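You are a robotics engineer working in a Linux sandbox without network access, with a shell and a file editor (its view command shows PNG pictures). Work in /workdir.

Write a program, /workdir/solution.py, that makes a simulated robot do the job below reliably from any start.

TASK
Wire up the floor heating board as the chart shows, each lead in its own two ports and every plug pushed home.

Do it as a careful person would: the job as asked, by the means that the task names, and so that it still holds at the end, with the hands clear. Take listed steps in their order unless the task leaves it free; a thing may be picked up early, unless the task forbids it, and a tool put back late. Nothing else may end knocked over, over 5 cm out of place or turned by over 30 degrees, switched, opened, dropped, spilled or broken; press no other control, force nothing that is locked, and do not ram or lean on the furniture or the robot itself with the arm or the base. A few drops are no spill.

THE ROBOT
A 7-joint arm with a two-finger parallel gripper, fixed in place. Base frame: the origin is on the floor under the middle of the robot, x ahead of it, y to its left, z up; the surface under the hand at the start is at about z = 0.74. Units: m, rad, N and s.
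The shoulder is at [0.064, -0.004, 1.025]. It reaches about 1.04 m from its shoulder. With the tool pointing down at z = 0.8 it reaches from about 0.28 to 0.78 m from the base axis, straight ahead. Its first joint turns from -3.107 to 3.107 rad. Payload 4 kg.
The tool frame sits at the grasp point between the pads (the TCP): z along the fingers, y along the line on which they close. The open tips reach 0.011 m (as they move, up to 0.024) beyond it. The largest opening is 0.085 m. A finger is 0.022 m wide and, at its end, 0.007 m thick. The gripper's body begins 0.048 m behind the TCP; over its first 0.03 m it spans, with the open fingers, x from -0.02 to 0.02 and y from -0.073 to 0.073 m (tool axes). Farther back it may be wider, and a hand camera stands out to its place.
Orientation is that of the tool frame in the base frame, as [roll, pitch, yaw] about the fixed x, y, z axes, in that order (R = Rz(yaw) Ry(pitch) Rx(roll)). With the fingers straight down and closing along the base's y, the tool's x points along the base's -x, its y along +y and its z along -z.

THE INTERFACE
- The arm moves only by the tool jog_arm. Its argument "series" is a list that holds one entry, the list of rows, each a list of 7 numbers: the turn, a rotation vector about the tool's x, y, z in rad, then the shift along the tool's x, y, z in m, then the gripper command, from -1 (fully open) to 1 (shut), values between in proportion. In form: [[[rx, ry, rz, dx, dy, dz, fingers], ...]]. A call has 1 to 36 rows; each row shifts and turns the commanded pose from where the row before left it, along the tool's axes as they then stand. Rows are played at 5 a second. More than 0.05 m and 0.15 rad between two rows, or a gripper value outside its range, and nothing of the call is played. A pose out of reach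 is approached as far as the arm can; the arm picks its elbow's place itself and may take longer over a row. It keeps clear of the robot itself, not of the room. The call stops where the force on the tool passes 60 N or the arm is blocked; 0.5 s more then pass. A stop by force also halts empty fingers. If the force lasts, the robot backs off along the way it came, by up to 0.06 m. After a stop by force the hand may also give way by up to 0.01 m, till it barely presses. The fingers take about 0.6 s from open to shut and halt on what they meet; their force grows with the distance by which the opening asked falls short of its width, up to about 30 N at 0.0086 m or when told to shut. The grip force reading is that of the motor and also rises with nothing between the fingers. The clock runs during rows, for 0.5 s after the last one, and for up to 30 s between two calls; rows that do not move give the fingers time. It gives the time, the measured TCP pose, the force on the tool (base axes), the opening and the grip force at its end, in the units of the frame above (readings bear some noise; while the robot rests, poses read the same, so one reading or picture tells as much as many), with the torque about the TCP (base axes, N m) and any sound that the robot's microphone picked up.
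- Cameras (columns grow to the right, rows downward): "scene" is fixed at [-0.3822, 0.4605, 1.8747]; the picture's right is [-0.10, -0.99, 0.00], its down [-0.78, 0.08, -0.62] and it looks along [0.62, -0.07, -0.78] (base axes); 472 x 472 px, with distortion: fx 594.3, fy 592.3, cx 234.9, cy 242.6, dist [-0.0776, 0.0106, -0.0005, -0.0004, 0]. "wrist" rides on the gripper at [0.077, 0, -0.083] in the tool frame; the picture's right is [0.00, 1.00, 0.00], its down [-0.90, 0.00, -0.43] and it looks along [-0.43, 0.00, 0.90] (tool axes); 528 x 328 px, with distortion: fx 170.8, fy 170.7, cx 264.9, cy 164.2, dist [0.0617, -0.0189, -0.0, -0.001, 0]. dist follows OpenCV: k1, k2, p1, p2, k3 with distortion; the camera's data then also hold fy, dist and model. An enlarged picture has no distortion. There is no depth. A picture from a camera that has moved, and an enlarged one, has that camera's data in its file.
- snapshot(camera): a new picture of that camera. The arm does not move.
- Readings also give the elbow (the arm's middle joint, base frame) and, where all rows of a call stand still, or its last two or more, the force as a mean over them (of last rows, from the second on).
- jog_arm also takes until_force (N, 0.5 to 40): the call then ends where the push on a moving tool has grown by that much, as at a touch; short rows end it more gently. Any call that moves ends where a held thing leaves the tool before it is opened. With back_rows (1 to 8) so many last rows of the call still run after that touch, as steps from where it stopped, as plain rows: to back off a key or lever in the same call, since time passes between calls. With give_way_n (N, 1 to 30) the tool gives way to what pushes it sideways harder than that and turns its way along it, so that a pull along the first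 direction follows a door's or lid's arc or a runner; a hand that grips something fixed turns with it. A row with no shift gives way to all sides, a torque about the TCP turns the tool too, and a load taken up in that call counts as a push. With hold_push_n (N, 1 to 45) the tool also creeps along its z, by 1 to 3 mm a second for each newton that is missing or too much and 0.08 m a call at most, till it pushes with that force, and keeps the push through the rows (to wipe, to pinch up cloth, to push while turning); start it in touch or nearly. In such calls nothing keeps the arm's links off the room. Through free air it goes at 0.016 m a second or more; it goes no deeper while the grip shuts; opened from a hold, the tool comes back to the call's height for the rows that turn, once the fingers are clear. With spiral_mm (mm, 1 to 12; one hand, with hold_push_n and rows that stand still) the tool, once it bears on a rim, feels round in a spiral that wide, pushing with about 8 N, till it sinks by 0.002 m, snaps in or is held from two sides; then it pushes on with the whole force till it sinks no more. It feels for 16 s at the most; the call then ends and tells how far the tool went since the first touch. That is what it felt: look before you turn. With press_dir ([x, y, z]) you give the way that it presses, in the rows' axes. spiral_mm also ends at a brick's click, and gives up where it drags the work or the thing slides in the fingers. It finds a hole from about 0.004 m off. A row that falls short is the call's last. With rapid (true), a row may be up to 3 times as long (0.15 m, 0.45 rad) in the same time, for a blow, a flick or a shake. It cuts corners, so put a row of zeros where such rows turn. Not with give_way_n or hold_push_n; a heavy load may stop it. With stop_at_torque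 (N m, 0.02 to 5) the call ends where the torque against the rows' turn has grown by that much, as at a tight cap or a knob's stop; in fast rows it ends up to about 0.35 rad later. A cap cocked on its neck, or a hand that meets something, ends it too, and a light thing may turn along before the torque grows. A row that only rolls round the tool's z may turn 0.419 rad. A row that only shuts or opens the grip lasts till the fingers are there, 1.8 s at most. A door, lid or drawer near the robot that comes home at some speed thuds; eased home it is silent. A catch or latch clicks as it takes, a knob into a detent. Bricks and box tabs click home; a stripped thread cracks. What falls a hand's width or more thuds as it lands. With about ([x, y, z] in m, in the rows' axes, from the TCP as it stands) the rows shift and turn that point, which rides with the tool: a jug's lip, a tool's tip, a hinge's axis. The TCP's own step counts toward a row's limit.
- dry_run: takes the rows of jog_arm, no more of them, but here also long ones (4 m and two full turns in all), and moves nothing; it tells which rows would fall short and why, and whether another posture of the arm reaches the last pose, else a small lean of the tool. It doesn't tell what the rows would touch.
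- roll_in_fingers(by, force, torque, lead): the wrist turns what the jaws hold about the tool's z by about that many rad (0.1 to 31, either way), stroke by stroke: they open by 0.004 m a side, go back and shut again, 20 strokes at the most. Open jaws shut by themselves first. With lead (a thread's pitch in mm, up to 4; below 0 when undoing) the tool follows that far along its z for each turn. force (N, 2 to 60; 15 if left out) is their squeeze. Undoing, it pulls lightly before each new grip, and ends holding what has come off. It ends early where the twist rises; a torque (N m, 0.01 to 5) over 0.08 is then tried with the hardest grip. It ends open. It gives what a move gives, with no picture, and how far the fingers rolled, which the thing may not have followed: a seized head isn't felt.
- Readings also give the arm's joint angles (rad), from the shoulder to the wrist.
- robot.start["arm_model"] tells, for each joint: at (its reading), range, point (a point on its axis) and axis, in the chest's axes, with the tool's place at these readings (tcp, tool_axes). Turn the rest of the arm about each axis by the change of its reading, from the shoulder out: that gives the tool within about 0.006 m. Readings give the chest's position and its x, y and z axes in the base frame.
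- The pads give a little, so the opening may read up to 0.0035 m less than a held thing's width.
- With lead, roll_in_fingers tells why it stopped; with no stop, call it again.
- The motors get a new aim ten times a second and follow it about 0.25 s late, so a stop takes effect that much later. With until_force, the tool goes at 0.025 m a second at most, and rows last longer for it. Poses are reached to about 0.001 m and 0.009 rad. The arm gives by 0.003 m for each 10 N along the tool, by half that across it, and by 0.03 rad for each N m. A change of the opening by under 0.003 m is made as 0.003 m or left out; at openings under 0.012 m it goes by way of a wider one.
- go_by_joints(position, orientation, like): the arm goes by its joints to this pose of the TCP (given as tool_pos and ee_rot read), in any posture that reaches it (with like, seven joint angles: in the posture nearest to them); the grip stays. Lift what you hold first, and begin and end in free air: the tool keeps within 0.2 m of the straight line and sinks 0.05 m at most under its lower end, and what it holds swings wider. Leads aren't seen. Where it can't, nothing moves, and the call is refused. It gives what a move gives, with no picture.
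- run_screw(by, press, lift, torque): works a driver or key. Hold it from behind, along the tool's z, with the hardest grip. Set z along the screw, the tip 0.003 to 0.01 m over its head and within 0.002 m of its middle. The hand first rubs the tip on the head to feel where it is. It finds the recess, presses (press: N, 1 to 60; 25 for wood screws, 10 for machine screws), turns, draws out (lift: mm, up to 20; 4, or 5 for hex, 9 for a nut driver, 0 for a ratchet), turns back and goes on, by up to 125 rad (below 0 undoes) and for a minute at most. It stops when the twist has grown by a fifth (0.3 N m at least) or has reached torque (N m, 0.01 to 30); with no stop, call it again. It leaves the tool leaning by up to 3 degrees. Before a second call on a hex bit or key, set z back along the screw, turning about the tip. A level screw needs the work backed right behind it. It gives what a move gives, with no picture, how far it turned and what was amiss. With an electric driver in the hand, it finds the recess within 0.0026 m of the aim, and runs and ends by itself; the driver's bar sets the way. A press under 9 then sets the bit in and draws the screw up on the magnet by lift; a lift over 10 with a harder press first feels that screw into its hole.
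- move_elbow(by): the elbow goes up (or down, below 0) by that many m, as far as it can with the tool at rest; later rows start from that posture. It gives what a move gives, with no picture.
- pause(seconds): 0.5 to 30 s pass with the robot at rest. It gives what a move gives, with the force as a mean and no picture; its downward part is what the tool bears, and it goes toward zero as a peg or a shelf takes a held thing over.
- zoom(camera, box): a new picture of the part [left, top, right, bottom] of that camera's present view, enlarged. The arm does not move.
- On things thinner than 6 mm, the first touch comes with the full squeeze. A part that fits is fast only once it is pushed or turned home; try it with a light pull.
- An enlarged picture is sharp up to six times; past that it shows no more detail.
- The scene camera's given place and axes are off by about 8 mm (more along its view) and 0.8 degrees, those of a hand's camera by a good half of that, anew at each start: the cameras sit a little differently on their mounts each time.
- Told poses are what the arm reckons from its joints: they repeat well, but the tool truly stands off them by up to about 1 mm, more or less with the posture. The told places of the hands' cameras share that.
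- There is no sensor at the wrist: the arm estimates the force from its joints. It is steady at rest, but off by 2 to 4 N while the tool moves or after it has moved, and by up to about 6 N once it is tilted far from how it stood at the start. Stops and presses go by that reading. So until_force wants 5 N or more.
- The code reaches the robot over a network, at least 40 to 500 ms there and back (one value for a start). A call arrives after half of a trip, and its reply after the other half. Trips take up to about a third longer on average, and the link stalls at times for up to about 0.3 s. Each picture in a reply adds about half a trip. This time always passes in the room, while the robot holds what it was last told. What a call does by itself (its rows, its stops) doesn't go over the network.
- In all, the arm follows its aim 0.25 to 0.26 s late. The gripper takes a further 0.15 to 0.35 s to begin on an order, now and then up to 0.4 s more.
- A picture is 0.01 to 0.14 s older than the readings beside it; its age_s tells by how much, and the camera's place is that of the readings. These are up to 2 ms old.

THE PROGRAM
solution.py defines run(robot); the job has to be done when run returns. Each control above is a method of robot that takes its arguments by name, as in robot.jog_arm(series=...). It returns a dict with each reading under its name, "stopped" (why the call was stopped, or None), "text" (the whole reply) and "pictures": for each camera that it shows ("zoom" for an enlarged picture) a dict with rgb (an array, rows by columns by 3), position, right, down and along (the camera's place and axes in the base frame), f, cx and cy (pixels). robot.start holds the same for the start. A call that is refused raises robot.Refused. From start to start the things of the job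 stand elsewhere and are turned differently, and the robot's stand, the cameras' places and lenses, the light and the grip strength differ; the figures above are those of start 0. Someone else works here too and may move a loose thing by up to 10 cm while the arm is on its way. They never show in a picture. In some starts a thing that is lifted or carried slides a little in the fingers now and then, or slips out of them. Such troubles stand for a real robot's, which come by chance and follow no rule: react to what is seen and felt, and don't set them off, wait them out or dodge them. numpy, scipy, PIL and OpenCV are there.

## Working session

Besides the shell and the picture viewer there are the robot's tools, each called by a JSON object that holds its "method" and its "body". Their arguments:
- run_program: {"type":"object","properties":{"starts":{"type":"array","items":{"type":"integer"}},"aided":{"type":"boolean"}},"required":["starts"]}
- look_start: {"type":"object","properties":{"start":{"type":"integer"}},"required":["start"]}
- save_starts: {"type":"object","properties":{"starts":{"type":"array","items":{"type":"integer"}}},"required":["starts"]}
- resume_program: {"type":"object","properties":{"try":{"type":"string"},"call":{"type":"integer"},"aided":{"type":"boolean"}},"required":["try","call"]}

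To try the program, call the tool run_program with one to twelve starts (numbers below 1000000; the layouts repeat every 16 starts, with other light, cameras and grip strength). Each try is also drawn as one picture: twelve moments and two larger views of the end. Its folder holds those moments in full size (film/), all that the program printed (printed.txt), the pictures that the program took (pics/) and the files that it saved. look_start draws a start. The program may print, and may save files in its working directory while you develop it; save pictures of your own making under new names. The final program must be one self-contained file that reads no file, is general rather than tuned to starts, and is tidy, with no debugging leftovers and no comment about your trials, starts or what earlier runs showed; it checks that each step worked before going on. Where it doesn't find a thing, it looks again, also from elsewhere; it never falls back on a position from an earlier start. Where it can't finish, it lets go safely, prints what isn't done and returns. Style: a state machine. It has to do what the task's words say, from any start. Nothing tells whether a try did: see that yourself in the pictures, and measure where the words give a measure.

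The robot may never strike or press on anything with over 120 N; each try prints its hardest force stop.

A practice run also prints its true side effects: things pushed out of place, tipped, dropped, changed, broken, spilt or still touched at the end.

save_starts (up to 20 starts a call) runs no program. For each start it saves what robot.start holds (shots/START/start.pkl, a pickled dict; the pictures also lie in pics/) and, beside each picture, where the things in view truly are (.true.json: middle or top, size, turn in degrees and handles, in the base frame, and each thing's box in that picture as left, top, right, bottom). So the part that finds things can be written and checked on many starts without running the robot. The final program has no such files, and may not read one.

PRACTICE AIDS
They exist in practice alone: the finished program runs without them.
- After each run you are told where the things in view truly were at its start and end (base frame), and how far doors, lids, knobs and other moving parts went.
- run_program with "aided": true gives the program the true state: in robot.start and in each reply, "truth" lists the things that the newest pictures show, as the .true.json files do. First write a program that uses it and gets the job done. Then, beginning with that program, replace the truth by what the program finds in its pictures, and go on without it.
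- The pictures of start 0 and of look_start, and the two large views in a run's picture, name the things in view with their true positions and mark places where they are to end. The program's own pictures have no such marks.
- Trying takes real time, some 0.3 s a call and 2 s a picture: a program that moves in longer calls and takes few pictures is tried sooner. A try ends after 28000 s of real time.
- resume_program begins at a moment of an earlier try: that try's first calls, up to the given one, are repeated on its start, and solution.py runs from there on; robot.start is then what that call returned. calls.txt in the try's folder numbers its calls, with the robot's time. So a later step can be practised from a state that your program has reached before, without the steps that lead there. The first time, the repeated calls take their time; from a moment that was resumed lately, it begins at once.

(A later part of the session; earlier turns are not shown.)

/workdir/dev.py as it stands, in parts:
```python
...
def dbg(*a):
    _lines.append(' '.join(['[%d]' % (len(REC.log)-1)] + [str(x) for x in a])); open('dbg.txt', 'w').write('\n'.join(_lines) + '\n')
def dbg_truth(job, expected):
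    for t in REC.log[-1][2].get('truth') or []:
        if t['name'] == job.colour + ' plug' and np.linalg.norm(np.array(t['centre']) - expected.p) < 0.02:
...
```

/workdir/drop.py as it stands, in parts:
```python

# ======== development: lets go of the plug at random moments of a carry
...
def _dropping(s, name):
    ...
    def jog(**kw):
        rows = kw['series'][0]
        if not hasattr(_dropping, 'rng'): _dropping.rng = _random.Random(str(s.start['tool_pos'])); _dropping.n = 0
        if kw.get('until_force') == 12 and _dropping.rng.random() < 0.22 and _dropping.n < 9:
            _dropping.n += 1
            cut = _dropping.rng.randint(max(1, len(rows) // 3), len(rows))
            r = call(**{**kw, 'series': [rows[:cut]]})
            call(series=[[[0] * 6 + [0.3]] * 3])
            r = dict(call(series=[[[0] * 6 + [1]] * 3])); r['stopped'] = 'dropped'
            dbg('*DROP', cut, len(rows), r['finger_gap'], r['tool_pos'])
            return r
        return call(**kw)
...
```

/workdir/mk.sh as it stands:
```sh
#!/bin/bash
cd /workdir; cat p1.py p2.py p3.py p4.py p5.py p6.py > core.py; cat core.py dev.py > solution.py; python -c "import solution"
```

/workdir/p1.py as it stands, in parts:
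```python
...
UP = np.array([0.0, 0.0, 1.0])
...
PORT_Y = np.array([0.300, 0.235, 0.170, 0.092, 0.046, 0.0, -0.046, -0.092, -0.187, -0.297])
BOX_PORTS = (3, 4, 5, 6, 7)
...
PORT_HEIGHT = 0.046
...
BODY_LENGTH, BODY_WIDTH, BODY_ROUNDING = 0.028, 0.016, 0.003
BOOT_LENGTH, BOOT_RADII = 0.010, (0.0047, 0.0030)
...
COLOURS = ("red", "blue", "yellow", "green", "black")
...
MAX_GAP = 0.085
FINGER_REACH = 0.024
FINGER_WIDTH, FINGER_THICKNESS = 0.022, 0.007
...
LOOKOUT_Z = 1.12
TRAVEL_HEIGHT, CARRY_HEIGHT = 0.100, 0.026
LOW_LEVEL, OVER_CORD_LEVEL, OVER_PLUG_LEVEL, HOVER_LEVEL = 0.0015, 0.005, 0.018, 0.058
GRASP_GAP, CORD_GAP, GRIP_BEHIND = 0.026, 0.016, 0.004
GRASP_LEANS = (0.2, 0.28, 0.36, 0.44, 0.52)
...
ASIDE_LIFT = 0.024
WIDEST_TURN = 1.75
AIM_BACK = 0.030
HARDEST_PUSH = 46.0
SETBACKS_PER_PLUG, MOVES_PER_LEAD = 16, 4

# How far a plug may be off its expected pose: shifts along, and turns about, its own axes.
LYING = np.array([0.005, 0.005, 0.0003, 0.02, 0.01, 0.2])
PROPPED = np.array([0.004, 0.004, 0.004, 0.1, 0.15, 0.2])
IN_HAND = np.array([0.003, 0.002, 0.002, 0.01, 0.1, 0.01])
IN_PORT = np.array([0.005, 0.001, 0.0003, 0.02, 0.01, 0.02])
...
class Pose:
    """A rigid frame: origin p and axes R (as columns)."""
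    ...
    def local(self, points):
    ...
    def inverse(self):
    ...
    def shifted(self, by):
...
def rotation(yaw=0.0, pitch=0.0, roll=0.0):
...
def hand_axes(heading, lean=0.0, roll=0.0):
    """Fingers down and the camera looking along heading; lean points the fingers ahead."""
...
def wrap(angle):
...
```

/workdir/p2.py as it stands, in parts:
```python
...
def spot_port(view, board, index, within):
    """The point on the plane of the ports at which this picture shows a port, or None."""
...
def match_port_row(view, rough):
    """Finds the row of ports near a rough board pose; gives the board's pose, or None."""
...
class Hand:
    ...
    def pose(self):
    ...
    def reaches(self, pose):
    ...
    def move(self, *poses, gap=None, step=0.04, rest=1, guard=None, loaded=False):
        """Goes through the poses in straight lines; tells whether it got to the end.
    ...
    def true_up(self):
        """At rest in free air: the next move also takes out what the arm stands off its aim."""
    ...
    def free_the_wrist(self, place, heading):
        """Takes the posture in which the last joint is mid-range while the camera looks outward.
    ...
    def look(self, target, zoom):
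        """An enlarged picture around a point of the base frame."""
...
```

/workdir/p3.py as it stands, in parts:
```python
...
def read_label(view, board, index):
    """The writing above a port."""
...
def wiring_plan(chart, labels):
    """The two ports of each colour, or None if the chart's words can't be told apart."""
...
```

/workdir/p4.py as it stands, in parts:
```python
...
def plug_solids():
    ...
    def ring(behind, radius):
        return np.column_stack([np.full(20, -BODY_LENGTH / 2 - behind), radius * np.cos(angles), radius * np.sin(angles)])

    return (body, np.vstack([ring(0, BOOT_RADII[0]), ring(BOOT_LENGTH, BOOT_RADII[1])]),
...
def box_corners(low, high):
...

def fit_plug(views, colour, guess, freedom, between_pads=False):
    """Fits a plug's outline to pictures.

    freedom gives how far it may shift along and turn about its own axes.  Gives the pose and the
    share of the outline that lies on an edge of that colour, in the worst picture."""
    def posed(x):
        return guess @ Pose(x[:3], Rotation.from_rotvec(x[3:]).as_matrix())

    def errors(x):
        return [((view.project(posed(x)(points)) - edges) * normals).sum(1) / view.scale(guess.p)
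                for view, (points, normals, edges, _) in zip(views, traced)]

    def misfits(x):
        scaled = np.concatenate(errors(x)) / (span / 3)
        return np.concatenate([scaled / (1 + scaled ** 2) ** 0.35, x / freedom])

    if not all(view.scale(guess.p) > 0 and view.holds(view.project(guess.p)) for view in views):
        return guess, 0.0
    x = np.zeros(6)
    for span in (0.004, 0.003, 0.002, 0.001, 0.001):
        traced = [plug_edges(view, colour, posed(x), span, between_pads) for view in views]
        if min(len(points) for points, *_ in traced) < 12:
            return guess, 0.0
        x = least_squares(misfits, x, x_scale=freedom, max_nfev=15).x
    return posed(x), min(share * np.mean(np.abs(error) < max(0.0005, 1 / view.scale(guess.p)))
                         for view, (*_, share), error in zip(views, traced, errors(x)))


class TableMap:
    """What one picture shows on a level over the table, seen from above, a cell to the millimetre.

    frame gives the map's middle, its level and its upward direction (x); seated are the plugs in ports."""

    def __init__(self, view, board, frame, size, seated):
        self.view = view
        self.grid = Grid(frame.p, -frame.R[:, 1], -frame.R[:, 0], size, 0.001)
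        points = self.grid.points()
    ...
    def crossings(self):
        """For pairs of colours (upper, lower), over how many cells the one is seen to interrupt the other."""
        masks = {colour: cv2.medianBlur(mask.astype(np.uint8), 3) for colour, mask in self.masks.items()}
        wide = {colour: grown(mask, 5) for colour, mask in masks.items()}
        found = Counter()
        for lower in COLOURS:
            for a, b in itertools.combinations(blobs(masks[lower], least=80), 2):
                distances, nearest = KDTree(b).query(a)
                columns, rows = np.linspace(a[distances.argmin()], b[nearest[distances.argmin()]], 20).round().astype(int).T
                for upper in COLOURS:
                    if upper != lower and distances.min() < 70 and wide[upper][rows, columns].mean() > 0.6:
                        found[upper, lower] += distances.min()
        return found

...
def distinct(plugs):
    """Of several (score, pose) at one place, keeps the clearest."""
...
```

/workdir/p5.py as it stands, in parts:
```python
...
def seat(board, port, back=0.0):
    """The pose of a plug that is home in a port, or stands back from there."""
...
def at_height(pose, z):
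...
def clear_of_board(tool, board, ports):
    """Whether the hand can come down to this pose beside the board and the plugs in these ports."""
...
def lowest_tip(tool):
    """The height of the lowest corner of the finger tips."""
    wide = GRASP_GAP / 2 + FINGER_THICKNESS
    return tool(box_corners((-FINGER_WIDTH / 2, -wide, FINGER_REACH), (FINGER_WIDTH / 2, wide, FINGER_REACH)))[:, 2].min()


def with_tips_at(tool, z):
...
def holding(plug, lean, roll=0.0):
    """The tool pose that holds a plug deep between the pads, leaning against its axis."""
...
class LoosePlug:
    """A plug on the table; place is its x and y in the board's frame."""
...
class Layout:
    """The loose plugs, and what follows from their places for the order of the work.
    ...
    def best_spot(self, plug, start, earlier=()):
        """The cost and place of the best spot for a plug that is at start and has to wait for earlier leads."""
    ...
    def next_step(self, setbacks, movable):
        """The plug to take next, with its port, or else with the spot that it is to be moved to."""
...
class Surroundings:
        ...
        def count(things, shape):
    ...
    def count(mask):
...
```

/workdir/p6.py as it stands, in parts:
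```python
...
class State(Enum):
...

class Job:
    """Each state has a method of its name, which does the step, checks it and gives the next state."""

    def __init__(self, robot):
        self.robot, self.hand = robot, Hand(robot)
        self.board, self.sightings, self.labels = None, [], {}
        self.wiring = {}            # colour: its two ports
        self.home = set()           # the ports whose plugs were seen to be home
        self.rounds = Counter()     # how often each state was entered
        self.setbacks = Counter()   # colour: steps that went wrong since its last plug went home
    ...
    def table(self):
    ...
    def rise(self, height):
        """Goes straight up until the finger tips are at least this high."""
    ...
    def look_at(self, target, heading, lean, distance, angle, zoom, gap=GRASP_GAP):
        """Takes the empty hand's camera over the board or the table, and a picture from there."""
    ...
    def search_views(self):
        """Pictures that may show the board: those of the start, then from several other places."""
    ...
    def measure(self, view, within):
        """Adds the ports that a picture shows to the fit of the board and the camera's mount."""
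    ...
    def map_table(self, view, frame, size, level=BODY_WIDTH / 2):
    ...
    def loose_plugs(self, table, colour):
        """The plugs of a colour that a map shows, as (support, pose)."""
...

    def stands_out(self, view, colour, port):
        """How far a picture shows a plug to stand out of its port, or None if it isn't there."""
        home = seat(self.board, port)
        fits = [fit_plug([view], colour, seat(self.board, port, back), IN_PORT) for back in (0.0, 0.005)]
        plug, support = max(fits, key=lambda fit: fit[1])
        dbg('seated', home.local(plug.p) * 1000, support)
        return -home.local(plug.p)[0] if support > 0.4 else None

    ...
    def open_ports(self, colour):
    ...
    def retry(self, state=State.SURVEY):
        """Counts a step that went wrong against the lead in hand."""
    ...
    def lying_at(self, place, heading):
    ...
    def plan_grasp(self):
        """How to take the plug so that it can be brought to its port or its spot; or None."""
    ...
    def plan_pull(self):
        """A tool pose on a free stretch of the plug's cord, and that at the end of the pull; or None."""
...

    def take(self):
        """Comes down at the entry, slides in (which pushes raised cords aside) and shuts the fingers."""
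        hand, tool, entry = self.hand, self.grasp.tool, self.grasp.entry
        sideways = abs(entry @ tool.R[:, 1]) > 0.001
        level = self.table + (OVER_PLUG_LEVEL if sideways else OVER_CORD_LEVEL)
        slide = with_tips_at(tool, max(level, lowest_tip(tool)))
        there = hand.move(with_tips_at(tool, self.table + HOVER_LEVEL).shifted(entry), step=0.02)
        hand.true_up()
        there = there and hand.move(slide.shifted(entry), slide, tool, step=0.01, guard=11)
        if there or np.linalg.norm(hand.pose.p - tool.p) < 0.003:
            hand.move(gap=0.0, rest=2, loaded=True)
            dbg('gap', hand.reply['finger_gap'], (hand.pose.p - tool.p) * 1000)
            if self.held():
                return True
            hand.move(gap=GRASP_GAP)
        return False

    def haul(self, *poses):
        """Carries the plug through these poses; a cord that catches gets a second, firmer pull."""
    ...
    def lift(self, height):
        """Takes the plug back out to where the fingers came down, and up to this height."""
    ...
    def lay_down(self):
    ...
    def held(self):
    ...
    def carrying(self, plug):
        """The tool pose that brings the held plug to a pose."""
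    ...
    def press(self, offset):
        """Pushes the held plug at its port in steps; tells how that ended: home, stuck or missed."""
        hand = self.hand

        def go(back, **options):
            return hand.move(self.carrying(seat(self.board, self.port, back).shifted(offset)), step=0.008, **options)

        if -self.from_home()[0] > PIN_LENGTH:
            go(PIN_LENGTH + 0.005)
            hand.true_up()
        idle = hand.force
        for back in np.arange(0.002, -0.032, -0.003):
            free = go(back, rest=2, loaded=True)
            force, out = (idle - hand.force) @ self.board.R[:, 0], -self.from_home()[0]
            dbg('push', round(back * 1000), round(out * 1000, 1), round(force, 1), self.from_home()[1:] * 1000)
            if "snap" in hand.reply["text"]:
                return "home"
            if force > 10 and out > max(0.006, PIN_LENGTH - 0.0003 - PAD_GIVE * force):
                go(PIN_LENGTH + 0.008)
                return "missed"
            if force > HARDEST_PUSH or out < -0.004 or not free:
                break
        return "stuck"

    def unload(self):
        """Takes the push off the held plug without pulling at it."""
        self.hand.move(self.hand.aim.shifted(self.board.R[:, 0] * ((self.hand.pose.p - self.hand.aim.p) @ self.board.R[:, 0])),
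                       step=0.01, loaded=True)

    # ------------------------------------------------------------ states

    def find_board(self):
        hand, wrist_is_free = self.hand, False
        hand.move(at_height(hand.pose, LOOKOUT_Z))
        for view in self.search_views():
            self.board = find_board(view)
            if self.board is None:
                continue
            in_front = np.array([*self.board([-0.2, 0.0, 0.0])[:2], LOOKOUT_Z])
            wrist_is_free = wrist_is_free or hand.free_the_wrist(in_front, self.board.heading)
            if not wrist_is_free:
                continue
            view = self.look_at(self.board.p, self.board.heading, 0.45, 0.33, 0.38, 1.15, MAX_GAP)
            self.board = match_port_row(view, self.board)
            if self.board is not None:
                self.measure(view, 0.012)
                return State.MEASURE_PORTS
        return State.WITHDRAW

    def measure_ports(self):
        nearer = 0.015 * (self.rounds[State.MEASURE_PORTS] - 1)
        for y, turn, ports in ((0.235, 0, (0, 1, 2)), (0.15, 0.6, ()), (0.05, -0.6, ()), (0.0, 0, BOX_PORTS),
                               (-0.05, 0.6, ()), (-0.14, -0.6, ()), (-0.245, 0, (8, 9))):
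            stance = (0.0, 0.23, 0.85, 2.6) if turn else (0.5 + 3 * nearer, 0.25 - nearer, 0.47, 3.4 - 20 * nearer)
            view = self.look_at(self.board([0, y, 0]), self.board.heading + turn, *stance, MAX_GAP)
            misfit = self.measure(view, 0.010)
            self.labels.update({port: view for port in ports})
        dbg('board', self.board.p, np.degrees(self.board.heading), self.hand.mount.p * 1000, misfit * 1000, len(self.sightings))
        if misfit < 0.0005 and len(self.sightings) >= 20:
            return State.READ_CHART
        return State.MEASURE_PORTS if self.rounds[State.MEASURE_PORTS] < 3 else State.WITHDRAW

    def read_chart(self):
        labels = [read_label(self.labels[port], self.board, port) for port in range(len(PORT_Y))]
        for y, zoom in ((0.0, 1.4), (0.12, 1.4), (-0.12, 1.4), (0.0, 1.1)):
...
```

```bash
cd /workdir && cp p6.py p6_old.py && python - <<'E'
def sub(f,*pairs):
    s=open(f).read()
    for a,b in pairs:
        assert s.count(a)==1,(f,a,s.count(a))
        s=s.replace(a,b)
    open(f,'w').write(s)
sub('p4.py',
("""        return np.column_stack([np.full(20, -BODY_LENGTH / 2 - behind), radius * np.cos(angles), radius * np.sin(angles)])
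""","""        return np.array([[-BODY_LENGTH / 2 - behind, radius * np.cos(a), radius * np.sin(a)] for a in angles])
"""),
("""                columns, rows = np.linspace(a[distances.argmin()], b[nearest[distances.argmin()]], 20).round().astype(int).T
""","""                closest = distances.argmin()
                columns, rows = np.linspace(a[closest], b[nearest[closest]], 20).round().astype(int).T
"""),
("""def fit_plug(views, colour, guess, freedom, between_pads=False):""","""def fit_plug(views, colour, guess, freedom, between_pads=False):"""),
("""class TableMap:""",'''def best_fit(view, colour, guesses, freedom, between_pads=False):
    """The best of the fits that begin at several guesses."""
    return max((fit_plug([view], colour, guess, freedom, between_pads) for guess in guesses), key=lambda fit: fit[1])


class TableMap:'''),
)
sub('p5.py',
("""    wide = GRASP_GAP / 2 + FINGER_THICKNESS
    return tool(box_corners((-FINGER_WIDTH / 2, -wide, FINGER_REACH), (FINGER_WIDTH / 2, wide, FINGER_REACH)))[:, 2].min()
""","""    corner = np.array([FINGER_WIDTH / 2, GRASP_GAP / 2 + FINGER_THICKNESS, FINGER_REACH])
    return tool(box_corners(corner * [-1, -1, 1], corner))[:, 2].min()
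"""))
s=open('p6.py').read()
a=s.index("    def unload(self):")
s=s[:a]+'''    def unload(self):
        """Takes the push off the held plug without pulling at it."""
        hand, inward = self.hand, self.board.R[:, 0]
        hand.move(hand.aim.shifted(inward * ((hand.pose.p - hand.aim.p) @ inward)), step=0.01, loaded=True)

    # ------------------------------------------------------------ states

    def find_board(self):
        """Finds the board roughly, and makes sure of it by the row of its ports."""
        hand, wrist_is_free = self.hand, False
        hand.move(at_height(hand.pose, LOOKOUT_Z))
        for view in self.search_views():
            self.board = find_board(view)
            if self.board is None:
                continue
            in_front = np.array([*self.board([-0.2, 0.0, 0.0])[:2], LOOKOUT_Z])
            wrist_is_free = wrist_is_free or hand.free_the_wrist(in_front, self.board.heading)
            if not wrist_is_free:
                continue
            view = self.look_at(self.board.p, self.board.heading, 0.45, 0.33, 0.38, 1.15, MAX_GAP)
            self.board = match_port_row(view, self.board)
            if self.board is not None:
                self.measure(view, 0.012)
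                return State.MEASURE_PORTS
        return State.WITHDRAW

    def measure_ports(self):
        """Pictures the ports from several sides, which fixes the board and the camera's mount."""
        nearer = 0.015 * (self.rounds[State.MEASURE_PORTS] - 1)
        for y, turn, ports in ((0.235, 0, (0, 1, 2)), (0.15, 0.6, ()), (0.05, -0.6, ()), (0.0, 0, BOX_PORTS),
                               (-0.05, 0.6, ()), (-0.14, -0.6, ()), (-0.245, 0, (8, 9))):
            stance = (0.0, 0.23, 0.85, 2.6) if turn else (0.5 + 3 * nearer, 0.25 - nearer, 0.47, 3.4 - 20 * nearer)
            view = self.look_at(self.board([0, y, 0]), self.board.heading + turn, *stance, MAX_GAP)
            misfit = self.measure(view, 0.010)
            self.labels.update({port: view for port in ports})
        dbg('board', self.board.p, np.degrees(self.board.heading), self.hand.mount.p * 1000, misfit * 1000, len(self.sightings))
        if misfit < 0.0005 and len(self.sightings) >= 20:
            return State.READ_CHART
        return State.MEASURE_PORTS if self.rounds[State.MEASURE_PORTS] < 3 else State.WITHDRAW

    def read_chart(self):
        """Matches the words in the chart's rows with the labels over the ports."""
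        labels = [read_label(self.labels[port], self.board, port) for port in range(len(PORT_Y))]
        for y, zoom in ((0.0, 1.4), (0.12, 1.4), (-0.12, 1.4), (0.0, 1.1)):
            view = self.look_at(self.board([0.27, y, 0.09]), self.board.heading, 0.6, 0.40, 0.15, zoom)
            chart = read_chart(view, self.board)
            self.wiring = chart and wiring_plan(chart, labels)
            dbg(self.wiring)
            if self.wiring:
                return State.SURVEY
        return State.MEASURE_PORTS if self.rounds[State.MEASURE_PORTS] < 3 else State.WITHDRAW

    def survey(self):
        """Finds the loose plugs as they now lie, and chooses what to do with which of them."""
        wanted = [c for c in COLOURS if self.open_ports(c) and self.setbacks[c] < SETBACKS_PER_PLUG]
        if not wanted:
            return State.CHECK_ALL
        plugs, unfound, maps = self.search_table(wanted)
        for colour in unfound:
            for port in self.open_ports(colour):
                if any(self.stands_out(table.view, colour, port) is not None for table in maps):
                    self.colour, self.port = colour, port
                    return State.CHECK_PLUG
        if not plugs:
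            self.setbacks.update(wanted * 6)
            return State.SURVEY
        self.layout = Layout(self.board, self.wiring, self.home, plugs, maps)
        movable = {colour for colour in wanted if self.moves[colour] < MOVES_PER_LEAD}
        self.loose, self.port, place = self.layout.next_step(self.setbacks, movable)
        self.colour, self.plug, self.spot = self.loose.colour, self.loose.pose, None
        if place is not None:
            self.moves[self.colour] += 1
            along = self.lying_at(place, 0.0).p - self.plug([-0.2, 0.0, 0.0])
            turn = np.clip(wrap(np.arctan2(along[1], along[0]) - self.board.heading), -1.0, 1.0)
            self.spot = self.lying_at(place, self.board.heading + turn)
            dbg('*park', self.loose.place.round(3), place.round(3), round(np.degrees(turn)))
        return State.INSPECT

    def inspect(self):
        """Looks at the chosen plug from above, and plans how to take it."""
        turn = np.clip(wrap(self.plug.heading - self.board.heading), -WIDEST_TURN, WIDEST_TURN)
        self.top_view = self.look_at(self.plug.p, self.board.heading + turn, 0.0, 0.26, 0.0, 2.4)
        seen = self.loose_plugs(self.map_table(self.top_view, self.plug, (0.22, 0.22)), self.colour)
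        near = [plug for _, plug in seen if np.linalg.norm(plug.p - self.plug.p) < 0.025]
        if not near:
            dbg('*not there')
            return self.retry()
        self.plug = near[0]
        dbg('plug', self.plug.p, np.degrees(self.plug.heading) - 90)
        if abs(wrap(self.plug.heading - self.board.heading)) <= WIDEST_TURN and self.setbacks[self.colour] % 4 < 3:
            self.grasp = self.plan_grasp()
            if self.grasp is not None:
                return State.PICK_UP
        return State.PULL_CLEAR

    def pull_clear(self):
        """Draws a plug that can't be taken as it lies into the open by its cord, turning it toward the board."""
        hand, plan = self.hand, self.plan_pull()
        if plan is not None and self.hover(plan[0], self.table + HOVER_LEVEL, CORD_GAP):
            start, end = plan
            hand.true_up()
            hand.move(start, step=0.01, guard=8)
            hand.move(gap=0.0, rest=2, loaded=True)
            dbg('gap', hand.reply['finger_gap'], (hand.pose.p - start.p) * 1000)
            if 0.001 < hand.reply["finger_gap"] < 2 * BOOT_RADII[0]:
                hand.move(with_tips_at(start, self.table + OVER_CORD_LEVEL), end, step=0.01, guard=11)
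            hand.move(gap=CORD_GAP)
        return self.retry()

    def pick_up(self):
        """Takes a last look at the plug from just above it, and grips it."""
        hand = self.hand
        if not self.hover(self.grasp.tool, self.table + HOVER_LEVEL):
            return self.retry()
        views = [self.top_view, hand.look(self.plug.p, 3.4)]
        plug, support = fit_plug(views, self.colour, self.plug, PROPPED)
        if plug.p[2] < self.table + BODY_WIDTH / 2 + 0.0006:
            plug, support = fit_plug(views, self.colour, self.plug, LYING)
        dbg('hover', self.plug.local(plug.p) * 1000, plug.pitch, support)
        self.plug = plug
        self.grasp = self.plan_grasp() if support > 0.3 else None
        if self.grasp is None:
            return self.retry()
        if not self.take():
            self.balked.append(plug.p + self.grasp.entry)
            return self.retry()
        self.grip = Pose(hand.pose.local(plug.p) * [1, 0, 1], hand_axes(0.0, self.grasp.lean).T)
        return State.CARRY if self.spot is None else State.MOVE_ASIDE

    def move_aside(self):
        """Lays the held plug on its spot, out of the way of the leads that go in before it."""
        height = self.spot.p[2] + ASIDE_LIFT
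        if not (self.lift(height) and self.haul(self.carrying(at_height(self.spot, height)))):
            return State.SET_DOWN
        self.lay_down()
        return State.SURVEY

    def carry(self):
        """Brings the held plug over the other leads to just before its port."""
        over = seat(self.board, self.port, AIM_BACK + 0.012).shifted(CARRY_HEIGHT * UP)
        before = seat(self.board, self.port, AIM_BACK)
        arrived = self.lift(over.p[2]) and self.haul(self.carrying(over), self.carrying(before))
        dbg('gap', self.hand.reply['finger_gap'], 'F', self.hand.force, (self.hand.pose.p - self.hand.aim.p) * 1000, self.hand.reply['joint angles'])
        return State.AIM if arrived and self.held() else State.SET_DOWN

    def aim(self):
        """Sees how the plug sits between the pads and where the port is, both in one picture."""
        hand = self.hand
        expected = hand.pose @ self.grip
        view = hand.look(expected([0.010, 0, 0]), 3.4)
        plug, support = fit_plug([view], self.colour, expected, IN_HAND, between_pads=True)
        if support < 0.9:
            guesses = [expected @ Pose(np.array([x, 0.0, 0.0]), rotation(0.0, pitch))
                       for x, pitch in ((0, 0), (-0.005, 0), (0.005, 0), (0, 0.25), (0, -0.25))]
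            plug, support = best_fit(view, self.colour, guesses, IN_HAND, between_pads=True)
        hole = spot_port(view, self.board, self.port, 0.004)
        slip = expected.inverse() @ plug
        dbg('in hand', slip.p * 1000, Rotation.from_matrix(slip.R).as_rotvec(), support, 'hole', None if hole is None else (self.board.local(hole) - [0, PORT_Y[self.port], 0]) * 1000)
        dbg_truth(self, expected)
        self.grip = self.grip @ Pose(slip.p, rotation(0.0, slip.pitch))
        self.offset = np.zeros(3) if hole is None else hole - self.board([0.0, PORT_Y[self.port], 0.0])
        at_home = self.carrying(seat(self.board, self.port))
        well_held = support > 0.5 and slip.p[0] < 0.006
        room = hand.reaches(at_home) and clear_of_board(at_home.shifted(-0.002 * self.board.R[:, 0]), self.board, ())
        return State.PUSH if well_held and room else State.SET_DOWN

    def push(self):
        """Pushes the plug home; one that won't go in is taken back."""
        hand = self.hand
        for height in (0.0, 0.003, -0.003):
            outcome = self.press(self.offset + height * UP)
            if outcome is not Push.MISSED or not self.held():
                break
        if outcome is Push.HOME:
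            return State.RELEASE
        if outcome is Push.STUCK:
            self.unload()
            home, nearly = seat(self.board, self.port), seat(self.board, self.port, 0.003)
            plug, support = fit_plug([hand.look(home.p, 3.4)], self.colour, nearly, IN_PORT, between_pads=True)
            dbg('*stuck', home.local(plug.p) * 1000, support)
            if support > 0.5 and home.local(plug.p)[0] > -0.0055:
                return State.RELEASE
        hand.move(hand.aim.shifted(-0.02 * self.board.R[:, 0]), step=0.008, loaded=True)
        return State.SET_DOWN

    def set_down(self):
        """Lays the plug, if it is still held, on the nearest free spot, to take it anew."""
        if self.held():
            plug = self.hand.aim @ self.grip
            spot = self.lying_at(self.layout.best_spot(self.loose, self.board.local(plug.p)[:2])[1], plug.heading)
            height = self.board.p[2] + CARRY_HEIGHT
            dbg('*spot', self.board.local(plug.p)[:2].round(3), self.board.local(spot.p)[:2].round(3))
            self.haul(self.carrying(at_height(plug, height)), self.carrying(at_height(spot, height)))
        self.lay_down()
        return self.retry()

    def release(self):
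        """Lets go of the plug in its port."""
        hand = self.hand
        self.unload()
        hand.move(gap=GRASP_GAP, loaded=True)
        hand.move(hand.aim.shifted(-0.004 * self.board.R[:, 0]), rest=0)
        return State.CHECK_PLUG

    def check_plug(self):
        """Measures in a picture whether the plug is all the way in."""
        home = seat(self.board, self.port)
        for lean in (0.15, 0.4):
            view = self.look_at(home.p, self.board.heading, lean, 0.22, 0.0, 3.0)
            out = self.stands_out(view, self.colour, self.port)
            if out is not None:
                break
        if out is None:
            return self.retry()
        if out > HOME_WITHIN:
            self.plug = seat(self.board, self.port, out)
            return self.retry(State.GRIP_AGAIN)
        self.home.add(self.port)
        self.setbacks[self.colour], self.balked = 0, []
        return State.SURVEY

    def grip_again(self):
        """Takes a plug that stands out of its port, to push it once more."""
        hand, beyond = self.hand, seat(self.board, self.port, -0.02)
        lean = next((lean for lean in GRASP_LEANS if hand.reaches(holding(beyond, lean))), GRASP_LEANS[-1])
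        tool = holding(self.plug, lean).shifted(-0.002 * self.board.R[:, 0])
        there = self.hover(tool, self.board.p[2] + CARRY_HEIGHT)
        hand.true_up()
        if there and hand.move(tool, step=0.01, guard=8):
            hand.move(gap=0.0, rest=2, loaded=True)
            if self.held():
                self.grip = hand.pose.inverse() @ self.plug
                self.press((hand.aim @ self.grip).p - self.plug.p)
        return State.RELEASE

    def check_all(self):
        """Looks whether every plug is still home."""
        for ports in ((9, 8), (7, 6), (5, 4, 3), (2, 1, 0)):
            middle = self.board([-BODY_LENGTH / 2, PORT_Y[list(ports)].mean(), 0.0])
            view = self.look_at(middle, self.board.heading, 0.15, 0.24, 0.0, 2.8)
            for colour, port in itertools.product(COLOURS, ports):
                if port in self.wiring[colour] and port in self.home:
                    out = self.stands_out(view, colour, port)
                    if (out is None or out > HOME_WITHIN) and self.rounds[State.CHECK_ALL] <= 6:
                        self.home.remove(port)
                        self.colour, self.port = colour, port
                        return State.CHECK_PLUG
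        return State.WITHDRAW

    def withdraw(self):
        """Lets go, takes the hand clear and tells how the job stands."""
        hand = self.hand
        self.lay_down()
        self.rise(LOOKOUT_Z - 0.1)
        if self.wiring:
            hand.move(hand.aim.shifted(-0.1 * self.board.R[:, 0]))
        return State.DONE

    def report(self):
        if not self.wiring:
            return "Not done: the board could not be surveyed or its chart not be read; no lead was moved."
        unfinished = ", ".join(colour for colour in COLOURS if self.open_ports(colour))
        return f"Not done: these leads are not home at both ends: {unfinished}." if unfinished else "All plugs are home."


def run(robot):
    job = Job(robot)
    job.run()
    print(job.report())
'''
open('p6.py','w').write(s)
sub('p6.py',
('''        """Lets go, takes the hand clear and tells how the job stands."""''','''        """Lets go and takes the hand clear."""'''),
('''class Job:
''','''class Push(Enum):
    HOME = auto()       # the plug was heard to snap in
    STUCK = auto()      # it goes no farther
    MISSED = auto()     # its pin bears on the rim of the port


class Job:
'''),
('''tells how that ended: home, stuck or missed."""''','''tells how that ended."""'''),
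('return "home"','return Push.HOME'),('return "missed"','return Push.MISSED'),('return "stuck"','return Push.STUCK'),
('''        fits = [fit_plug([view], colour, seat(self.board, port, back), IN_PORT) for back in (0.0, 0.005)]
        plug, support = max(fits, key=lambda fit: fit[1])
''','''        plug, support = best_fit(view, colour, [home, seat(self.board, port, 0.005)], IN_PORT)
'''),
('''    def stands_out(self''','''    def search_table(self, colours):
        """Pictures the table until the loose plugs of these colours are found, or all of it has been seen.

        Gives the plugs, the colours of which some are missing, and the maps of the pictures."""
        side = np.sign(self.board.local(self.hand.pose.p)[1]) or 1
        found, maps = {colour: [] for colour in colours}, []
        for x, y in ((-0.15, 0.18), (-0.15, -0.18), (-0.2, -0.38), (-0.22, 0.0), (-0.2, 0.38)):
            view = self.look_at(self.board([x, side * y, -PORT_HEIGHT]), self.board.heading, 0.0, 0.33, 0.06, 1.6)
            maps.append(self.map_table(view, self.lying_at((-0.17, 0.0), self.board.heading), (1.3, 0.34)))
            for colour in colours:
                clearest = distinct(found[colour] + self.loose_plugs(maps[-1], colour))
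                found[colour] = clearest[:len(self.open_ports(colour))]
            unfound = [colour for colour in colours if len(found[colour]) < len(self.open_ports(colour))]
            if not unfound:
                break
        [dbg(colour, ' '.join('(%.3f %.3f %d %.2f)' % (*self.board.local(p.p)[:2], np.degrees(wrap(p.heading - self.board.heading)), s) for s, p in found[colour])) for colour in colours]
        plugs = [LoosePlug(c, pose, self.board.local(pose.p)[:2]) for c in colours for _, pose in found[c]]
        return plugs, unfound, maps

    def stands_out(self'''),
('''    def take(self):''','''    def hover(self, tool, height, gap=GRASP_GAP):
        """Brings the empty hand from above to where its finger tips are at this height over a tool pose."""
        above = with_tips_at(tool, self.board.p[2] + TRAVEL_HEIGHT)
        return self.hand.move(above, with_tips_at(tool, height), gap=gap, step=0.03)

    def take(self):'''),
)
sub('p1.py',("HARDEST_PUSH = 46.0\n","HARDEST_PUSH = 46.0\nHOME_WITHIN = 0.0018\n"))
E
cat > fin.sh <<'E'
#!/bin/bash
cd /workdir; cat p1.py p2.py p3.py p4.py p5.py p6.py | grep -v -E '^\s*\[?dbg(_truth)?\(' > final.py; grep -c dbg final.py; grep -n '.\{121,\}' final.py; python -m pyflakes final.py 2>/dev/null; python -c "import final"
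E
chmod +x fin.sh; ./fin.sh; ./mk.sh; sed -n 1,260p p6.py | grep -v dbg | sed -n 1,125p
```

```text
0
1482:        return f"Not done: these leads are not home at both ends: {unfinished}." if unfinished else "All plugs are home."


# ---------------------------------------------------------------- the job

class State(Enum):
    FIND_BOARD = auto()
    MEASURE_PORTS = auto()
    READ_CHART = auto()
    SURVEY = auto()
    INSPECT = auto()
    PULL_CLEAR = auto()
    PICK_UP = auto()
    MOVE_ASIDE = auto()
    CARRY = auto()
    AIM = auto()
    PUSH = auto()
    SET_DOWN = auto()
    RELEASE = auto()
    CHECK_PLUG = auto()
    GRIP_AGAIN = auto()
    CHECK_ALL = auto()
    WITHDRAW = auto()
    DONE = auto()


class Push(Enum):
    HOME = auto()       # the plug was heard to snap in
    STUCK = auto()      # it goes no farther
    MISSED = auto()     # its pin bears on the rim of the port


class Job:
    """Each state has a method of its name, which does the step, checks it and gives the next state."""

    def __init__(self, robot):
        self.robot, self.hand = robot, Hand(robot)
        self.board, self.sightings, self.labels = None, [], {}
        self.wiring = {}            # colour: its two ports
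        self.home = set()           # the ports whose plugs were seen to be home
        self.rounds = Counter()     # how often each state was entered
        self.setbacks = Counter()   # colour: steps that went wrong since its last plug went home
        self.moves = Counter()      # colour: how often its plugs were moved out of the way
        self.balked = []            # where the fingers came down in vain
        # The step in hand: the table as last surveyed, the plug, and its port or the spot to move it to.
        self.layout = self.loose = self.colour = self.port = self.spot = None
        # The plug's pose, a picture of it from above, the way to take it, its pose in the tool's frame,
        # and where the port was seen to be, relative to its reckoned place.
        self.plug = self.top_view = self.grasp = self.grip = self.offset = None

    def run(self):
        state = State.FIND_BOARD
        while state is not State.DONE:
            self.rounds[state] += 1
            try:
                state = getattr(self, state.name.lower())()
            except self.robot.Refused as refusal:
                print("A call was refused:", refusal)
                state = State.DONE if state is State.WITHDRAW else State.WITHDRAW

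    # ------------------------------------------------------------ looking

    @property
    def table(self):
        return self.board.p[2] - PORT_HEIGHT

    def rise(self, height):
        """Goes straight up until the finger tips are at least this high."""
        if lowest_tip(self.hand.aim) < height - 0.008:
            self.hand.move(with_tips_at(self.hand.aim, height), step=0.03, rest=0)

    def look_at(self, target, heading, lean, distance, angle, zoom, gap=GRASP_GAP):
        """Takes the empty hand's camera over the board or the table, and a picture from there."""
        pose = self.hand.stand(sight(distance, angle), target, heading, lean)
        for _ in range(2):
            self.rise(self.board.p[2] + TRAVEL_HEIGHT)
            if pose is None or self.hand.move(pose, gap=gap):
                break
        return self.hand.look(target, zoom)

    def search_views(self):
        """Pictures that may show the board: those of the start, then from several other places."""
        yield from (View(self.robot.start["pictures"][camera]) for camera in ("scene", "wrist"))
        for bearing in (0.6, 0.1, 1.1, -0.4):
            self.hand.move(Pose(rotation(bearing) @ [0.38, 0.0, LOOKOUT_Z], self.hand.aim.R))
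            yield from (View(self.robot.snapshot(camera=camera)["pictures"][camera]) for camera in ("wrist", "scene"))

    def measure(self, view, within):
        """Adds the ports that a picture shows to the fit of the board and the camera's mount."""
        points = {port: spot_port(view, self.board, port, within) for port in range(len(PORT_Y))}
        self.sightings += [(view, port, view.project(point)) for port, point in points.items() if point is not None]
        if not self.sightings:
            return np.inf
        self.board, self.hand.mount, misfit = adjust(self.board, self.sightings)
        return misfit

    def map_table(self, view, frame, size, level=BODY_WIDTH / 2):
        frame = at_height(Pose(frame.p, rotation(frame.heading)), self.table + level)
        return TableMap(view, self.board, frame, size, [seat(self.board, port) for port in self.home])

    def loose_plugs(self, table, colour):
        """The plugs of a colour that a map shows, as (support, pose)."""
        fits = [fit_plug([table.view], colour, plug, LYING) for _, plug in table.plugs(colour)]
        return [(support, plug) for plug, support in fits if support > 0.35]

    def search_table(self, colours):
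        """Pictures the table until the loose plugs of these colours are found, or all of it has been seen.

        Gives the plugs, the colours of which some are missing, and the maps of the pictures."""
        side = np.sign(self.board.local(self.hand.pose.p)[1]) or 1
        found, maps = {colour: [] for colour in colours}, []
        for x, y in ((-0.15, 0.18), (-0.15, -0.18), (-0.2, -0.38), (-0.22, 0.0), (-0.2, 0.38)):
            view = self.look_at(self.board([x, side * y, -PORT_HEIGHT]), self.board.heading, 0.0, 0.33, 0.06, 1.6)
            maps.append(self.map_table(view, self.lying_at((-0.17, 0.0), self.board.heading), (1.3, 0.34)))
            for colour in colours:
                clearest = distinct(found[colour] + self.loose_plugs(maps[-1], colour))
                found[colour] = clearest[:len(self.open_ports(colour))]
            unfound = [colour for colour in colours if len(found[colour]) < len(self.open_ports(colour))]
            if not unfound:
                break
        plugs = [LoosePlug(c, pose, self.board.local(pose.p)[:2]) for c in colours for _, pose in found[c]]
        return plugs, unfound, maps

    def stands_out(self, view, colour, port):
        """How far a picture shows a plug to stand out of its port, or None if it isn't there."""
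        home = seat(self.board, port)
```

```bash
cd /workdir && python - <<'E'
s=open('p6.py').read()
a='''        return f"Not done: these leads are not home at both ends: {unfinished}." if unfinished else "All plugs are home."
'''
b='''        if unfinished:
            return f"Not done: these leads are not home at both ends: {unfinished}."
        return "All ten plugs are home."
'''
assert a in s
open('p6.py','w').write(s.replace(a,b))
E
cat >> drop.py <<'E'
_check = Job.check_plug
def _blind(self):
    if self.rounds[State.CHECK_PLUG] in (1, 5):
        dbg('*BLIND'); return self.retry()
    return _check(self)
Job.check_plug = _blind
E
sed -i 's/< 0.22 and _dropping.n < 9/< 0.3 and _dropping.n < 14/' drop.py
./fin.sh; ./mk.sh; cat drop.py >> solution.py; python -c "import solution"
```

```text
0
```

{"method": "run_program", "body": {"starts": [101,202,303,404,505,606]}}

```text
start 101: the program ran to its end; ended at 851 s after 501 calls; force stops 0; side effects: none; picture: runs/016_start101/film.png
truly, at the start (base frame, m): red lead middle [0.395, 0.179, 0.744]; red plug middle [0.454, 0.29, 0.748], turned -51.0 degrees; red plug middle [0.513, 0.194, 0.748], turned -54.0 degrees; blue lead middle [0.29, 0.233, 0.743]; blue plug middle [0.295, 0.355, 0.748], turned -29.0 degrees; blue plug middle [0.392, 0.3, 0.748], turned -31.0 degrees; yellow lead middle [0.456, 0.131, 0.743]; yellow plug middle [0.479, 0.252, 0.748], turned -39.0 degrees; yellow plug middle [0.566, 0.182, 0.748], turned -39.0 degrees; green lead middle [0.658, -0.132, 0.743]; green plug middle [0.653, -0.01, 0.748], turned -25.0 degrees; green plug middle [0.755, -0.057, 0.748], turned -25.0 degrees; black lead middle [0.539, -0.011, 0.743]; black plug middle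 [0.537, 0.112, 0.748], turned -27.0 degrees; black plug middle [0.637, 0.061, 0.748], turned -27.0 degrees
truly, at the end (base frame, m): red lead middle [0.355, 0.336, 0.762]; red plug middle [0.35, 0.478, 0.785], turned -45.0 degrees; red plug middle [0.497, 0.33, 0.785], turned -45.0 degrees; blue lead middle [0.413, 0.282, 0.768]; blue plug middle [0.396, 0.432, 0.785], turned -45.0 degrees; blue plug middle [0.562, 0.266, 0.784], turned -45.0 degrees; yellow lead middle [0.411, 0.268, 0.761]; yellow plug middle [0.441, 0.385, 0.785], turned -45.0 degrees; yellow plug middle [0.53, 0.298, 0.784], turned -45.0 degrees; green lead middle [0.588, 0.091, 0.763]; green plug middle [0.628, 0.2, 0.785], turned -45.0 degrees; green plug middle [0.695, 0.133, 0.785], turned -45.0 degrees; black lead middle [0.622, 0.082, 0.762]; black plug middle [0.595, 0.233, 0.785], turned -44.0 degrees; black plug middle [0.773, 0.056, 0.785], turned -45.0 degrees
All ten plugs are home.

start 202: the program ran to its end; ended at 869 s after 488 calls; force stops 0; side effects: none; picture: runs/016_start202/film.png
truly, at the start (base frame, m): red lead middle [0.315, 0.251, 0.745]; red plug middle [0.344, 0.371, 0.748], turned -52.0 degrees; red plug middle [0.463, 0.245, 0.748], turned -74.0 degrees; blue lead middle [0.132, 0.476, 0.743]; blue plug middle [0.215, 0.565, 0.748], turned -70.0 degrees; blue plug middle [0.253, 0.46, 0.748], turned -70.0 degrees; yellow lead middle [0.403, 0.223, 0.744]; yellow plug middle [0.422, 0.344, 0.748], turned -38.0 degrees; yellow plug middle [0.512, 0.278, 0.748], turned -36.0 degrees; green lead middle [0.445, 0.016, 0.741]; green plug middle [0.508, 0.121, 0.748], turned -58.0 degrees; green plug middle [0.567, 0.026,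 0.748], turned -58.0 degrees; black lead middle [0.386, 0.217, 0.744]; black plug middle [0.468, 0.311, 0.748], turned -66.0 degrees; black plug middle [0.507, 0.203, 0.748], turned -70.0 degrees
truly, at the end (base frame, m): red lead middle [0.28, 0.414, 0.768]; red plug middle [0.28, 0.548, 0.785], turned -45.0 degrees; red plug middle [0.427, 0.402, 0.785], turned -45.0 degrees; blue lead middle [0.339, 0.357, 0.769]; blue plug middle [0.326, 0.503, 0.785], turned -45.0 degrees; blue plug middle [0.492, 0.337, 0.785], turned -46.0 degrees; yellow lead middle [0.339, 0.341, 0.764]; yellow plug middle [0.371, 0.456, 0.785], turned -45.0 degrees; yellow plug middle [0.459, 0.369, 0.785], turned -45.0 degrees; green lead middle [0.515, 0.163, 0.763]; green plug middle [0.556, 0.271, 0.785], turned -45.0 degrees; green plug middle [0.624, 0.204, 0.785], turned -45.0 degrees; black lead middle [0.551, 0.15, 0.765]; black plug middle [0.523, 0.304, 0.784], turned -46.0 degrees; black plug middle [0.701, 0.125, 0.784], turned -44.0 degrees; wiring chart middle [0.637, 0.571, 0.873], turned -44.0 degrees
All ten plugs are home.

start 303: the program ran to its end; ended at 915 s after 524 calls; force stops 0; side effects: none; picture: runs/016_start303/film.png
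truly, at the start (base frame, m): red lead middle [0.233, 0.245, 0.742]; red plug middle [0.279, 0.358, 0.748], turned -50.0 degrees; red plug middle [0.352, 0.272, 0.748], turned -50.0 degrees; blue lead middle [0.112, 0.372, 0.742]; blue plug middle [0.083, 0.49, 0.748], turned -13.0 degrees; blue plug middle [0.191, 0.464, 0.748], turned -13.0 degrees; yellow lead middle [0.313, 0.261, 0.744]; yellow plug middle [0.372, 0.368, 0.748], turned -56.0 degrees; yellow plug middle [0.435, 0.276, 0.748], turned -56.0 degrees; green lead middle [0.532, 0.012, 0.743]; green plug middle [0.597, 0.108, 0.748], turned -62.0 degrees; green plug middle [0.655, 0.029, 0.748], turned -62.0 degrees; black lead middle [0.473, 0.132, 0.743]; black plug middle [0.509, 0.25, 0.748], turned -39.0 degrees; black plug middle [0.582, 0.178, 0.748], turned -41.0 degrees
truly, at the end (base frame, m): red lead middle [0.249, 0.441, 0.764]; red plug middle [0.244, 0.584, 0.785], turned -45.0 degrees; red plug middle [0.391, 0.437, 0.785], turned -45.0 degrees; blue lead middle [0.307, 0.389, 0.769]; blue plug middle [0.29, 0.538, 0.785], turned -45.0 degrees; blue plug middle [0.456, 0.372, 0.785], turned -45.0 degrees; yellow lead middle [0.306, 0.374, 0.761]; yellow plug middle [0.336, 0.492, 0.784], turned -45.0 degrees; yellow plug middle [0.424, 0.404, 0.785], turned -45.0 degrees; green lead middle [0.48, 0.198, 0.763]; green plug middle [0.522, 0.307, 0.785], turned -45.0 degrees; green plug middle [0.589, 0.239, 0.785], turned -45.0 degrees; black lead middle [0.516, 0.188, 0.762]; black plug middle [0.489, 0.339, 0.785], turned -44.0 degrees; black plug middle [0.667, 0.162, 0.785], turned -45.0 degrees; wiring chart middle [0.581, 0.651, 0.873], turned -34.0 degrees
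All ten plugs are home.

start 404: the program ran to its end; ended at 907 s after 541 calls; force stops 0; side effects: none; picture: runs/016_start404/film.png
truly, at the start (base frame, m): red lead middle [0.311, 0.234, 0.742]; red plug middle [0.388, 0.33, 0.748], turned -66.0 degrees; red plug middle [0.433, 0.227, 0.748], turned -66.0 degrees; blue lead middle [0.297, 0.334, 0.743]; blue plug middle [0.297, 0.43, 0.748], turned -10.0 degrees; blue plug middle [0.407, 0.41, 0.748], turned -10.0 degrees; yellow lead middle [0.461, 0.2, 0.743]; yellow plug middle [0.473, 0.322, 0.748], turned -33.0 degrees; yellow plug middle [0.567, 0.261, 0.748], turned -33.0 degrees; green lead middle [0.505, 0.03, 0.741]; green plug middle [0.576, 0.13, 0.748], turned -62.0 degrees; green plug middle [0.627, 0.03, 0.748], turned -63.0 degrees; black lead middle [0.58, 0.097, 0.743]; black plug middle [0.615, 0.214, 0.748], turned -44.0 degrees; black plug middle [0.696, 0.136, 0.748], turned -44.0 degrees
truly, at the end (base frame, m): red lead middle [0.355, 0.406, 0.763]; red plug middle [0.351, 0.548, 0.785], turned -44.0 degrees; red plug middle [0.497, 0.401, 0.784], turned -46.0 degrees; blue lead middle [0.421, 0.357, 0.785]; blue plug middle [0.562, 0.336, 0.785], turned -45.0 degrees; blue plug middle [0.396, 0.502, 0.785], turned 135.0 degrees; yellow lead middle [0.414, 0.336, 0.762]; yellow plug middle [0.442, 0.456, 0.785], turned -45.0 degrees; yellow plug middle [0.53, 0.369, 0.785], turned -45.0 degrees; green lead middle [0.586, 0.163, 0.763]; green plug middle [0.627, 0.271, 0.785], turned -45.0 degrees; green plug middle [0.695, 0.204, 0.785], turned -45.0 degrees; black lead middle [0.62, 0.153, 0.762]; black plug middle [0.595, 0.303, 0.785], turned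 -44.0 degrees; black plug middle [0.772, 0.127, 0.785], turned -48.0 degrees; wiring chart middle [0.753, 0.499, 0.873], turned -43.0 degrees
All ten plugs are home.

start 505: the program ran to its end; ended at 1169 s after 605 calls; force stops 0; side effects: none; picture: runs/016_start505/film.png
truly, at the start (base frame, m): red lead middle [0.321, 0.181, 0.743]; red plug middle [0.323, 0.299, 0.748], turned -32.0 degrees; red plug middle [0.424, 0.251, 0.748], turned -29.0 degrees; blue lead middle [0.159, 0.442, 0.743]; blue plug middle [0.156, 0.564, 0.748], turned -25.0 degrees; blue plug middle [0.257, 0.516, 0.748], turned -25.0 degrees; yellow lead middle [0.378, 0.222, 0.743]; yellow plug middle [0.421, 0.338, 0.748], turned -49.0 degrees; yellow plug middle [0.495, 0.253, 0.748], turned -44.0 degrees; green lead middle [0.474, 0.035, 0.744]; green plug middle [0.49, 0.156, 0.748], turned -33.0 degrees; green plug middle [0.581, 0.093, 0.748], turned -34.0 degrees; black lead middle [0.503, 0.104, 0.743]; black plug middle [0.525, 0.224, 0.748], turned -38.0 degrees; black plug middle [0.614, 0.156, 0.748], turned -38.0 degrees
truly, at the end (base frame, m): red lead middle [0.286, 0.405, 0.762]; red plug middle [0.28, 0.548, 0.785], turned -44.0 degrees; red plug middle [0.426, 0.401, 0.785], turned -45.0 degrees; blue lead middle [0.343, 0.353, 0.768]; blue plug middle [0.326, 0.503, 0.785], turned -45.0 degrees; blue plug middle [0.492, 0.337, 0.785], turned -46.0 degrees; yellow lead middle [0.342, 0.338, 0.762]; yellow plug middle [0.371, 0.456, 0.785], turned -45.0 degrees; yellow plug middle [0.459, 0.369, 0.785], turned -45.0 degrees; green lead middle [0.514, 0.165, 0.762]; green plug middle [0.557, 0.271, 0.785], turned -45.0 degrees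; green plug middle [0.624, 0.204, 0.785], turned -45.0 degrees; black lead middle [0.549, 0.151, 0.769]; black plug middle [0.525, 0.304, 0.785], turned -44.0 degrees; black plug middle [0.702, 0.127, 0.785], turned -46.0 degrees
All ten plugs are home.

start 606: the program ran to its end; ended at 2435 s after 1443 calls; force stops 0; side effects: none; picture: runs/016_start606/film.png
truly, at the start (base frame, m): red lead middle [0.219, 0.369, 0.743]; red plug middle [0.27, 0.48, 0.748], turned -52.0 degrees; red plug middle [0.339, 0.391, 0.748], turned -52.0 degrees; blue lead middle [0.045, 0.441, 0.743]; blue plug middle [0.112, 0.544, 0.748], turned -60.0 degrees; blue plug middle [0.167, 0.446, 0.748], turned -60.0 degrees; yellow lead middle [0.431, 0.185, 0.743]; yellow plug middle [0.455, 0.304, 0.748], turned -40.0 degrees; yellow plug middle [0.543, 0.235, 0.748], turned -40.0 degrees; green lead middle [0.537, 0.04, 0.743]; green plug middle [0.498, 0.156, 0.748], turned -9.0 degrees; green plug middle [0.609, 0.139, 0.748], turned -9.0 degrees; black lead middle [0.358, 0.236, 0.744]; black plug middle [0.426, 0.339, 0.748], turned -61.0 degrees; black plug middle [0.48, 0.241, 0.748], turned -60.0 degrees
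truly, at the end (base frame, m): red lead middle [0.219, 0.369, 0.743]; red plug middle [0.27, 0.48, 0.748], turned -52.0 degrees; red plug middle [0.339, 0.391, 0.748], turned -52.0 degrees; blue lead middle [0.045, 0.441, 0.743]; blue plug middle [0.112, 0.544, 0.748], turned -60.0 degrees; blue plug middle [0.167, 0.446, 0.748], turned -60.0 degrees; yellow lead middle [0.34, 0.151, 0.684]; yellow plug middle [0.424, 0.269, 0.748], turned -104.0 degrees; yellow plug middle [0.327, 0.129, 0.511], turned -138.0 degrees; green lead middle [0.472, 0.214, 0.763]; green plug middle [0.521, 0.307, 0.785], turned -45.0 degrees; green plug middle [0.588, 0.239, 0.784], turned -45.0 degrees; black lead middle [0.354, 0.163, 0.709]; black plug middle [0.459, 0.297, 0.748], turned -163.0 degrees; black plug middle [0.312, 0.132, 0.555], turned -136.0 degrees; wiring chart middle [0.737, 0.521, 0.873], turned -46.0 degrees
Not done: these leads are not home at both ends: red, blue, yellow, green, black.
```

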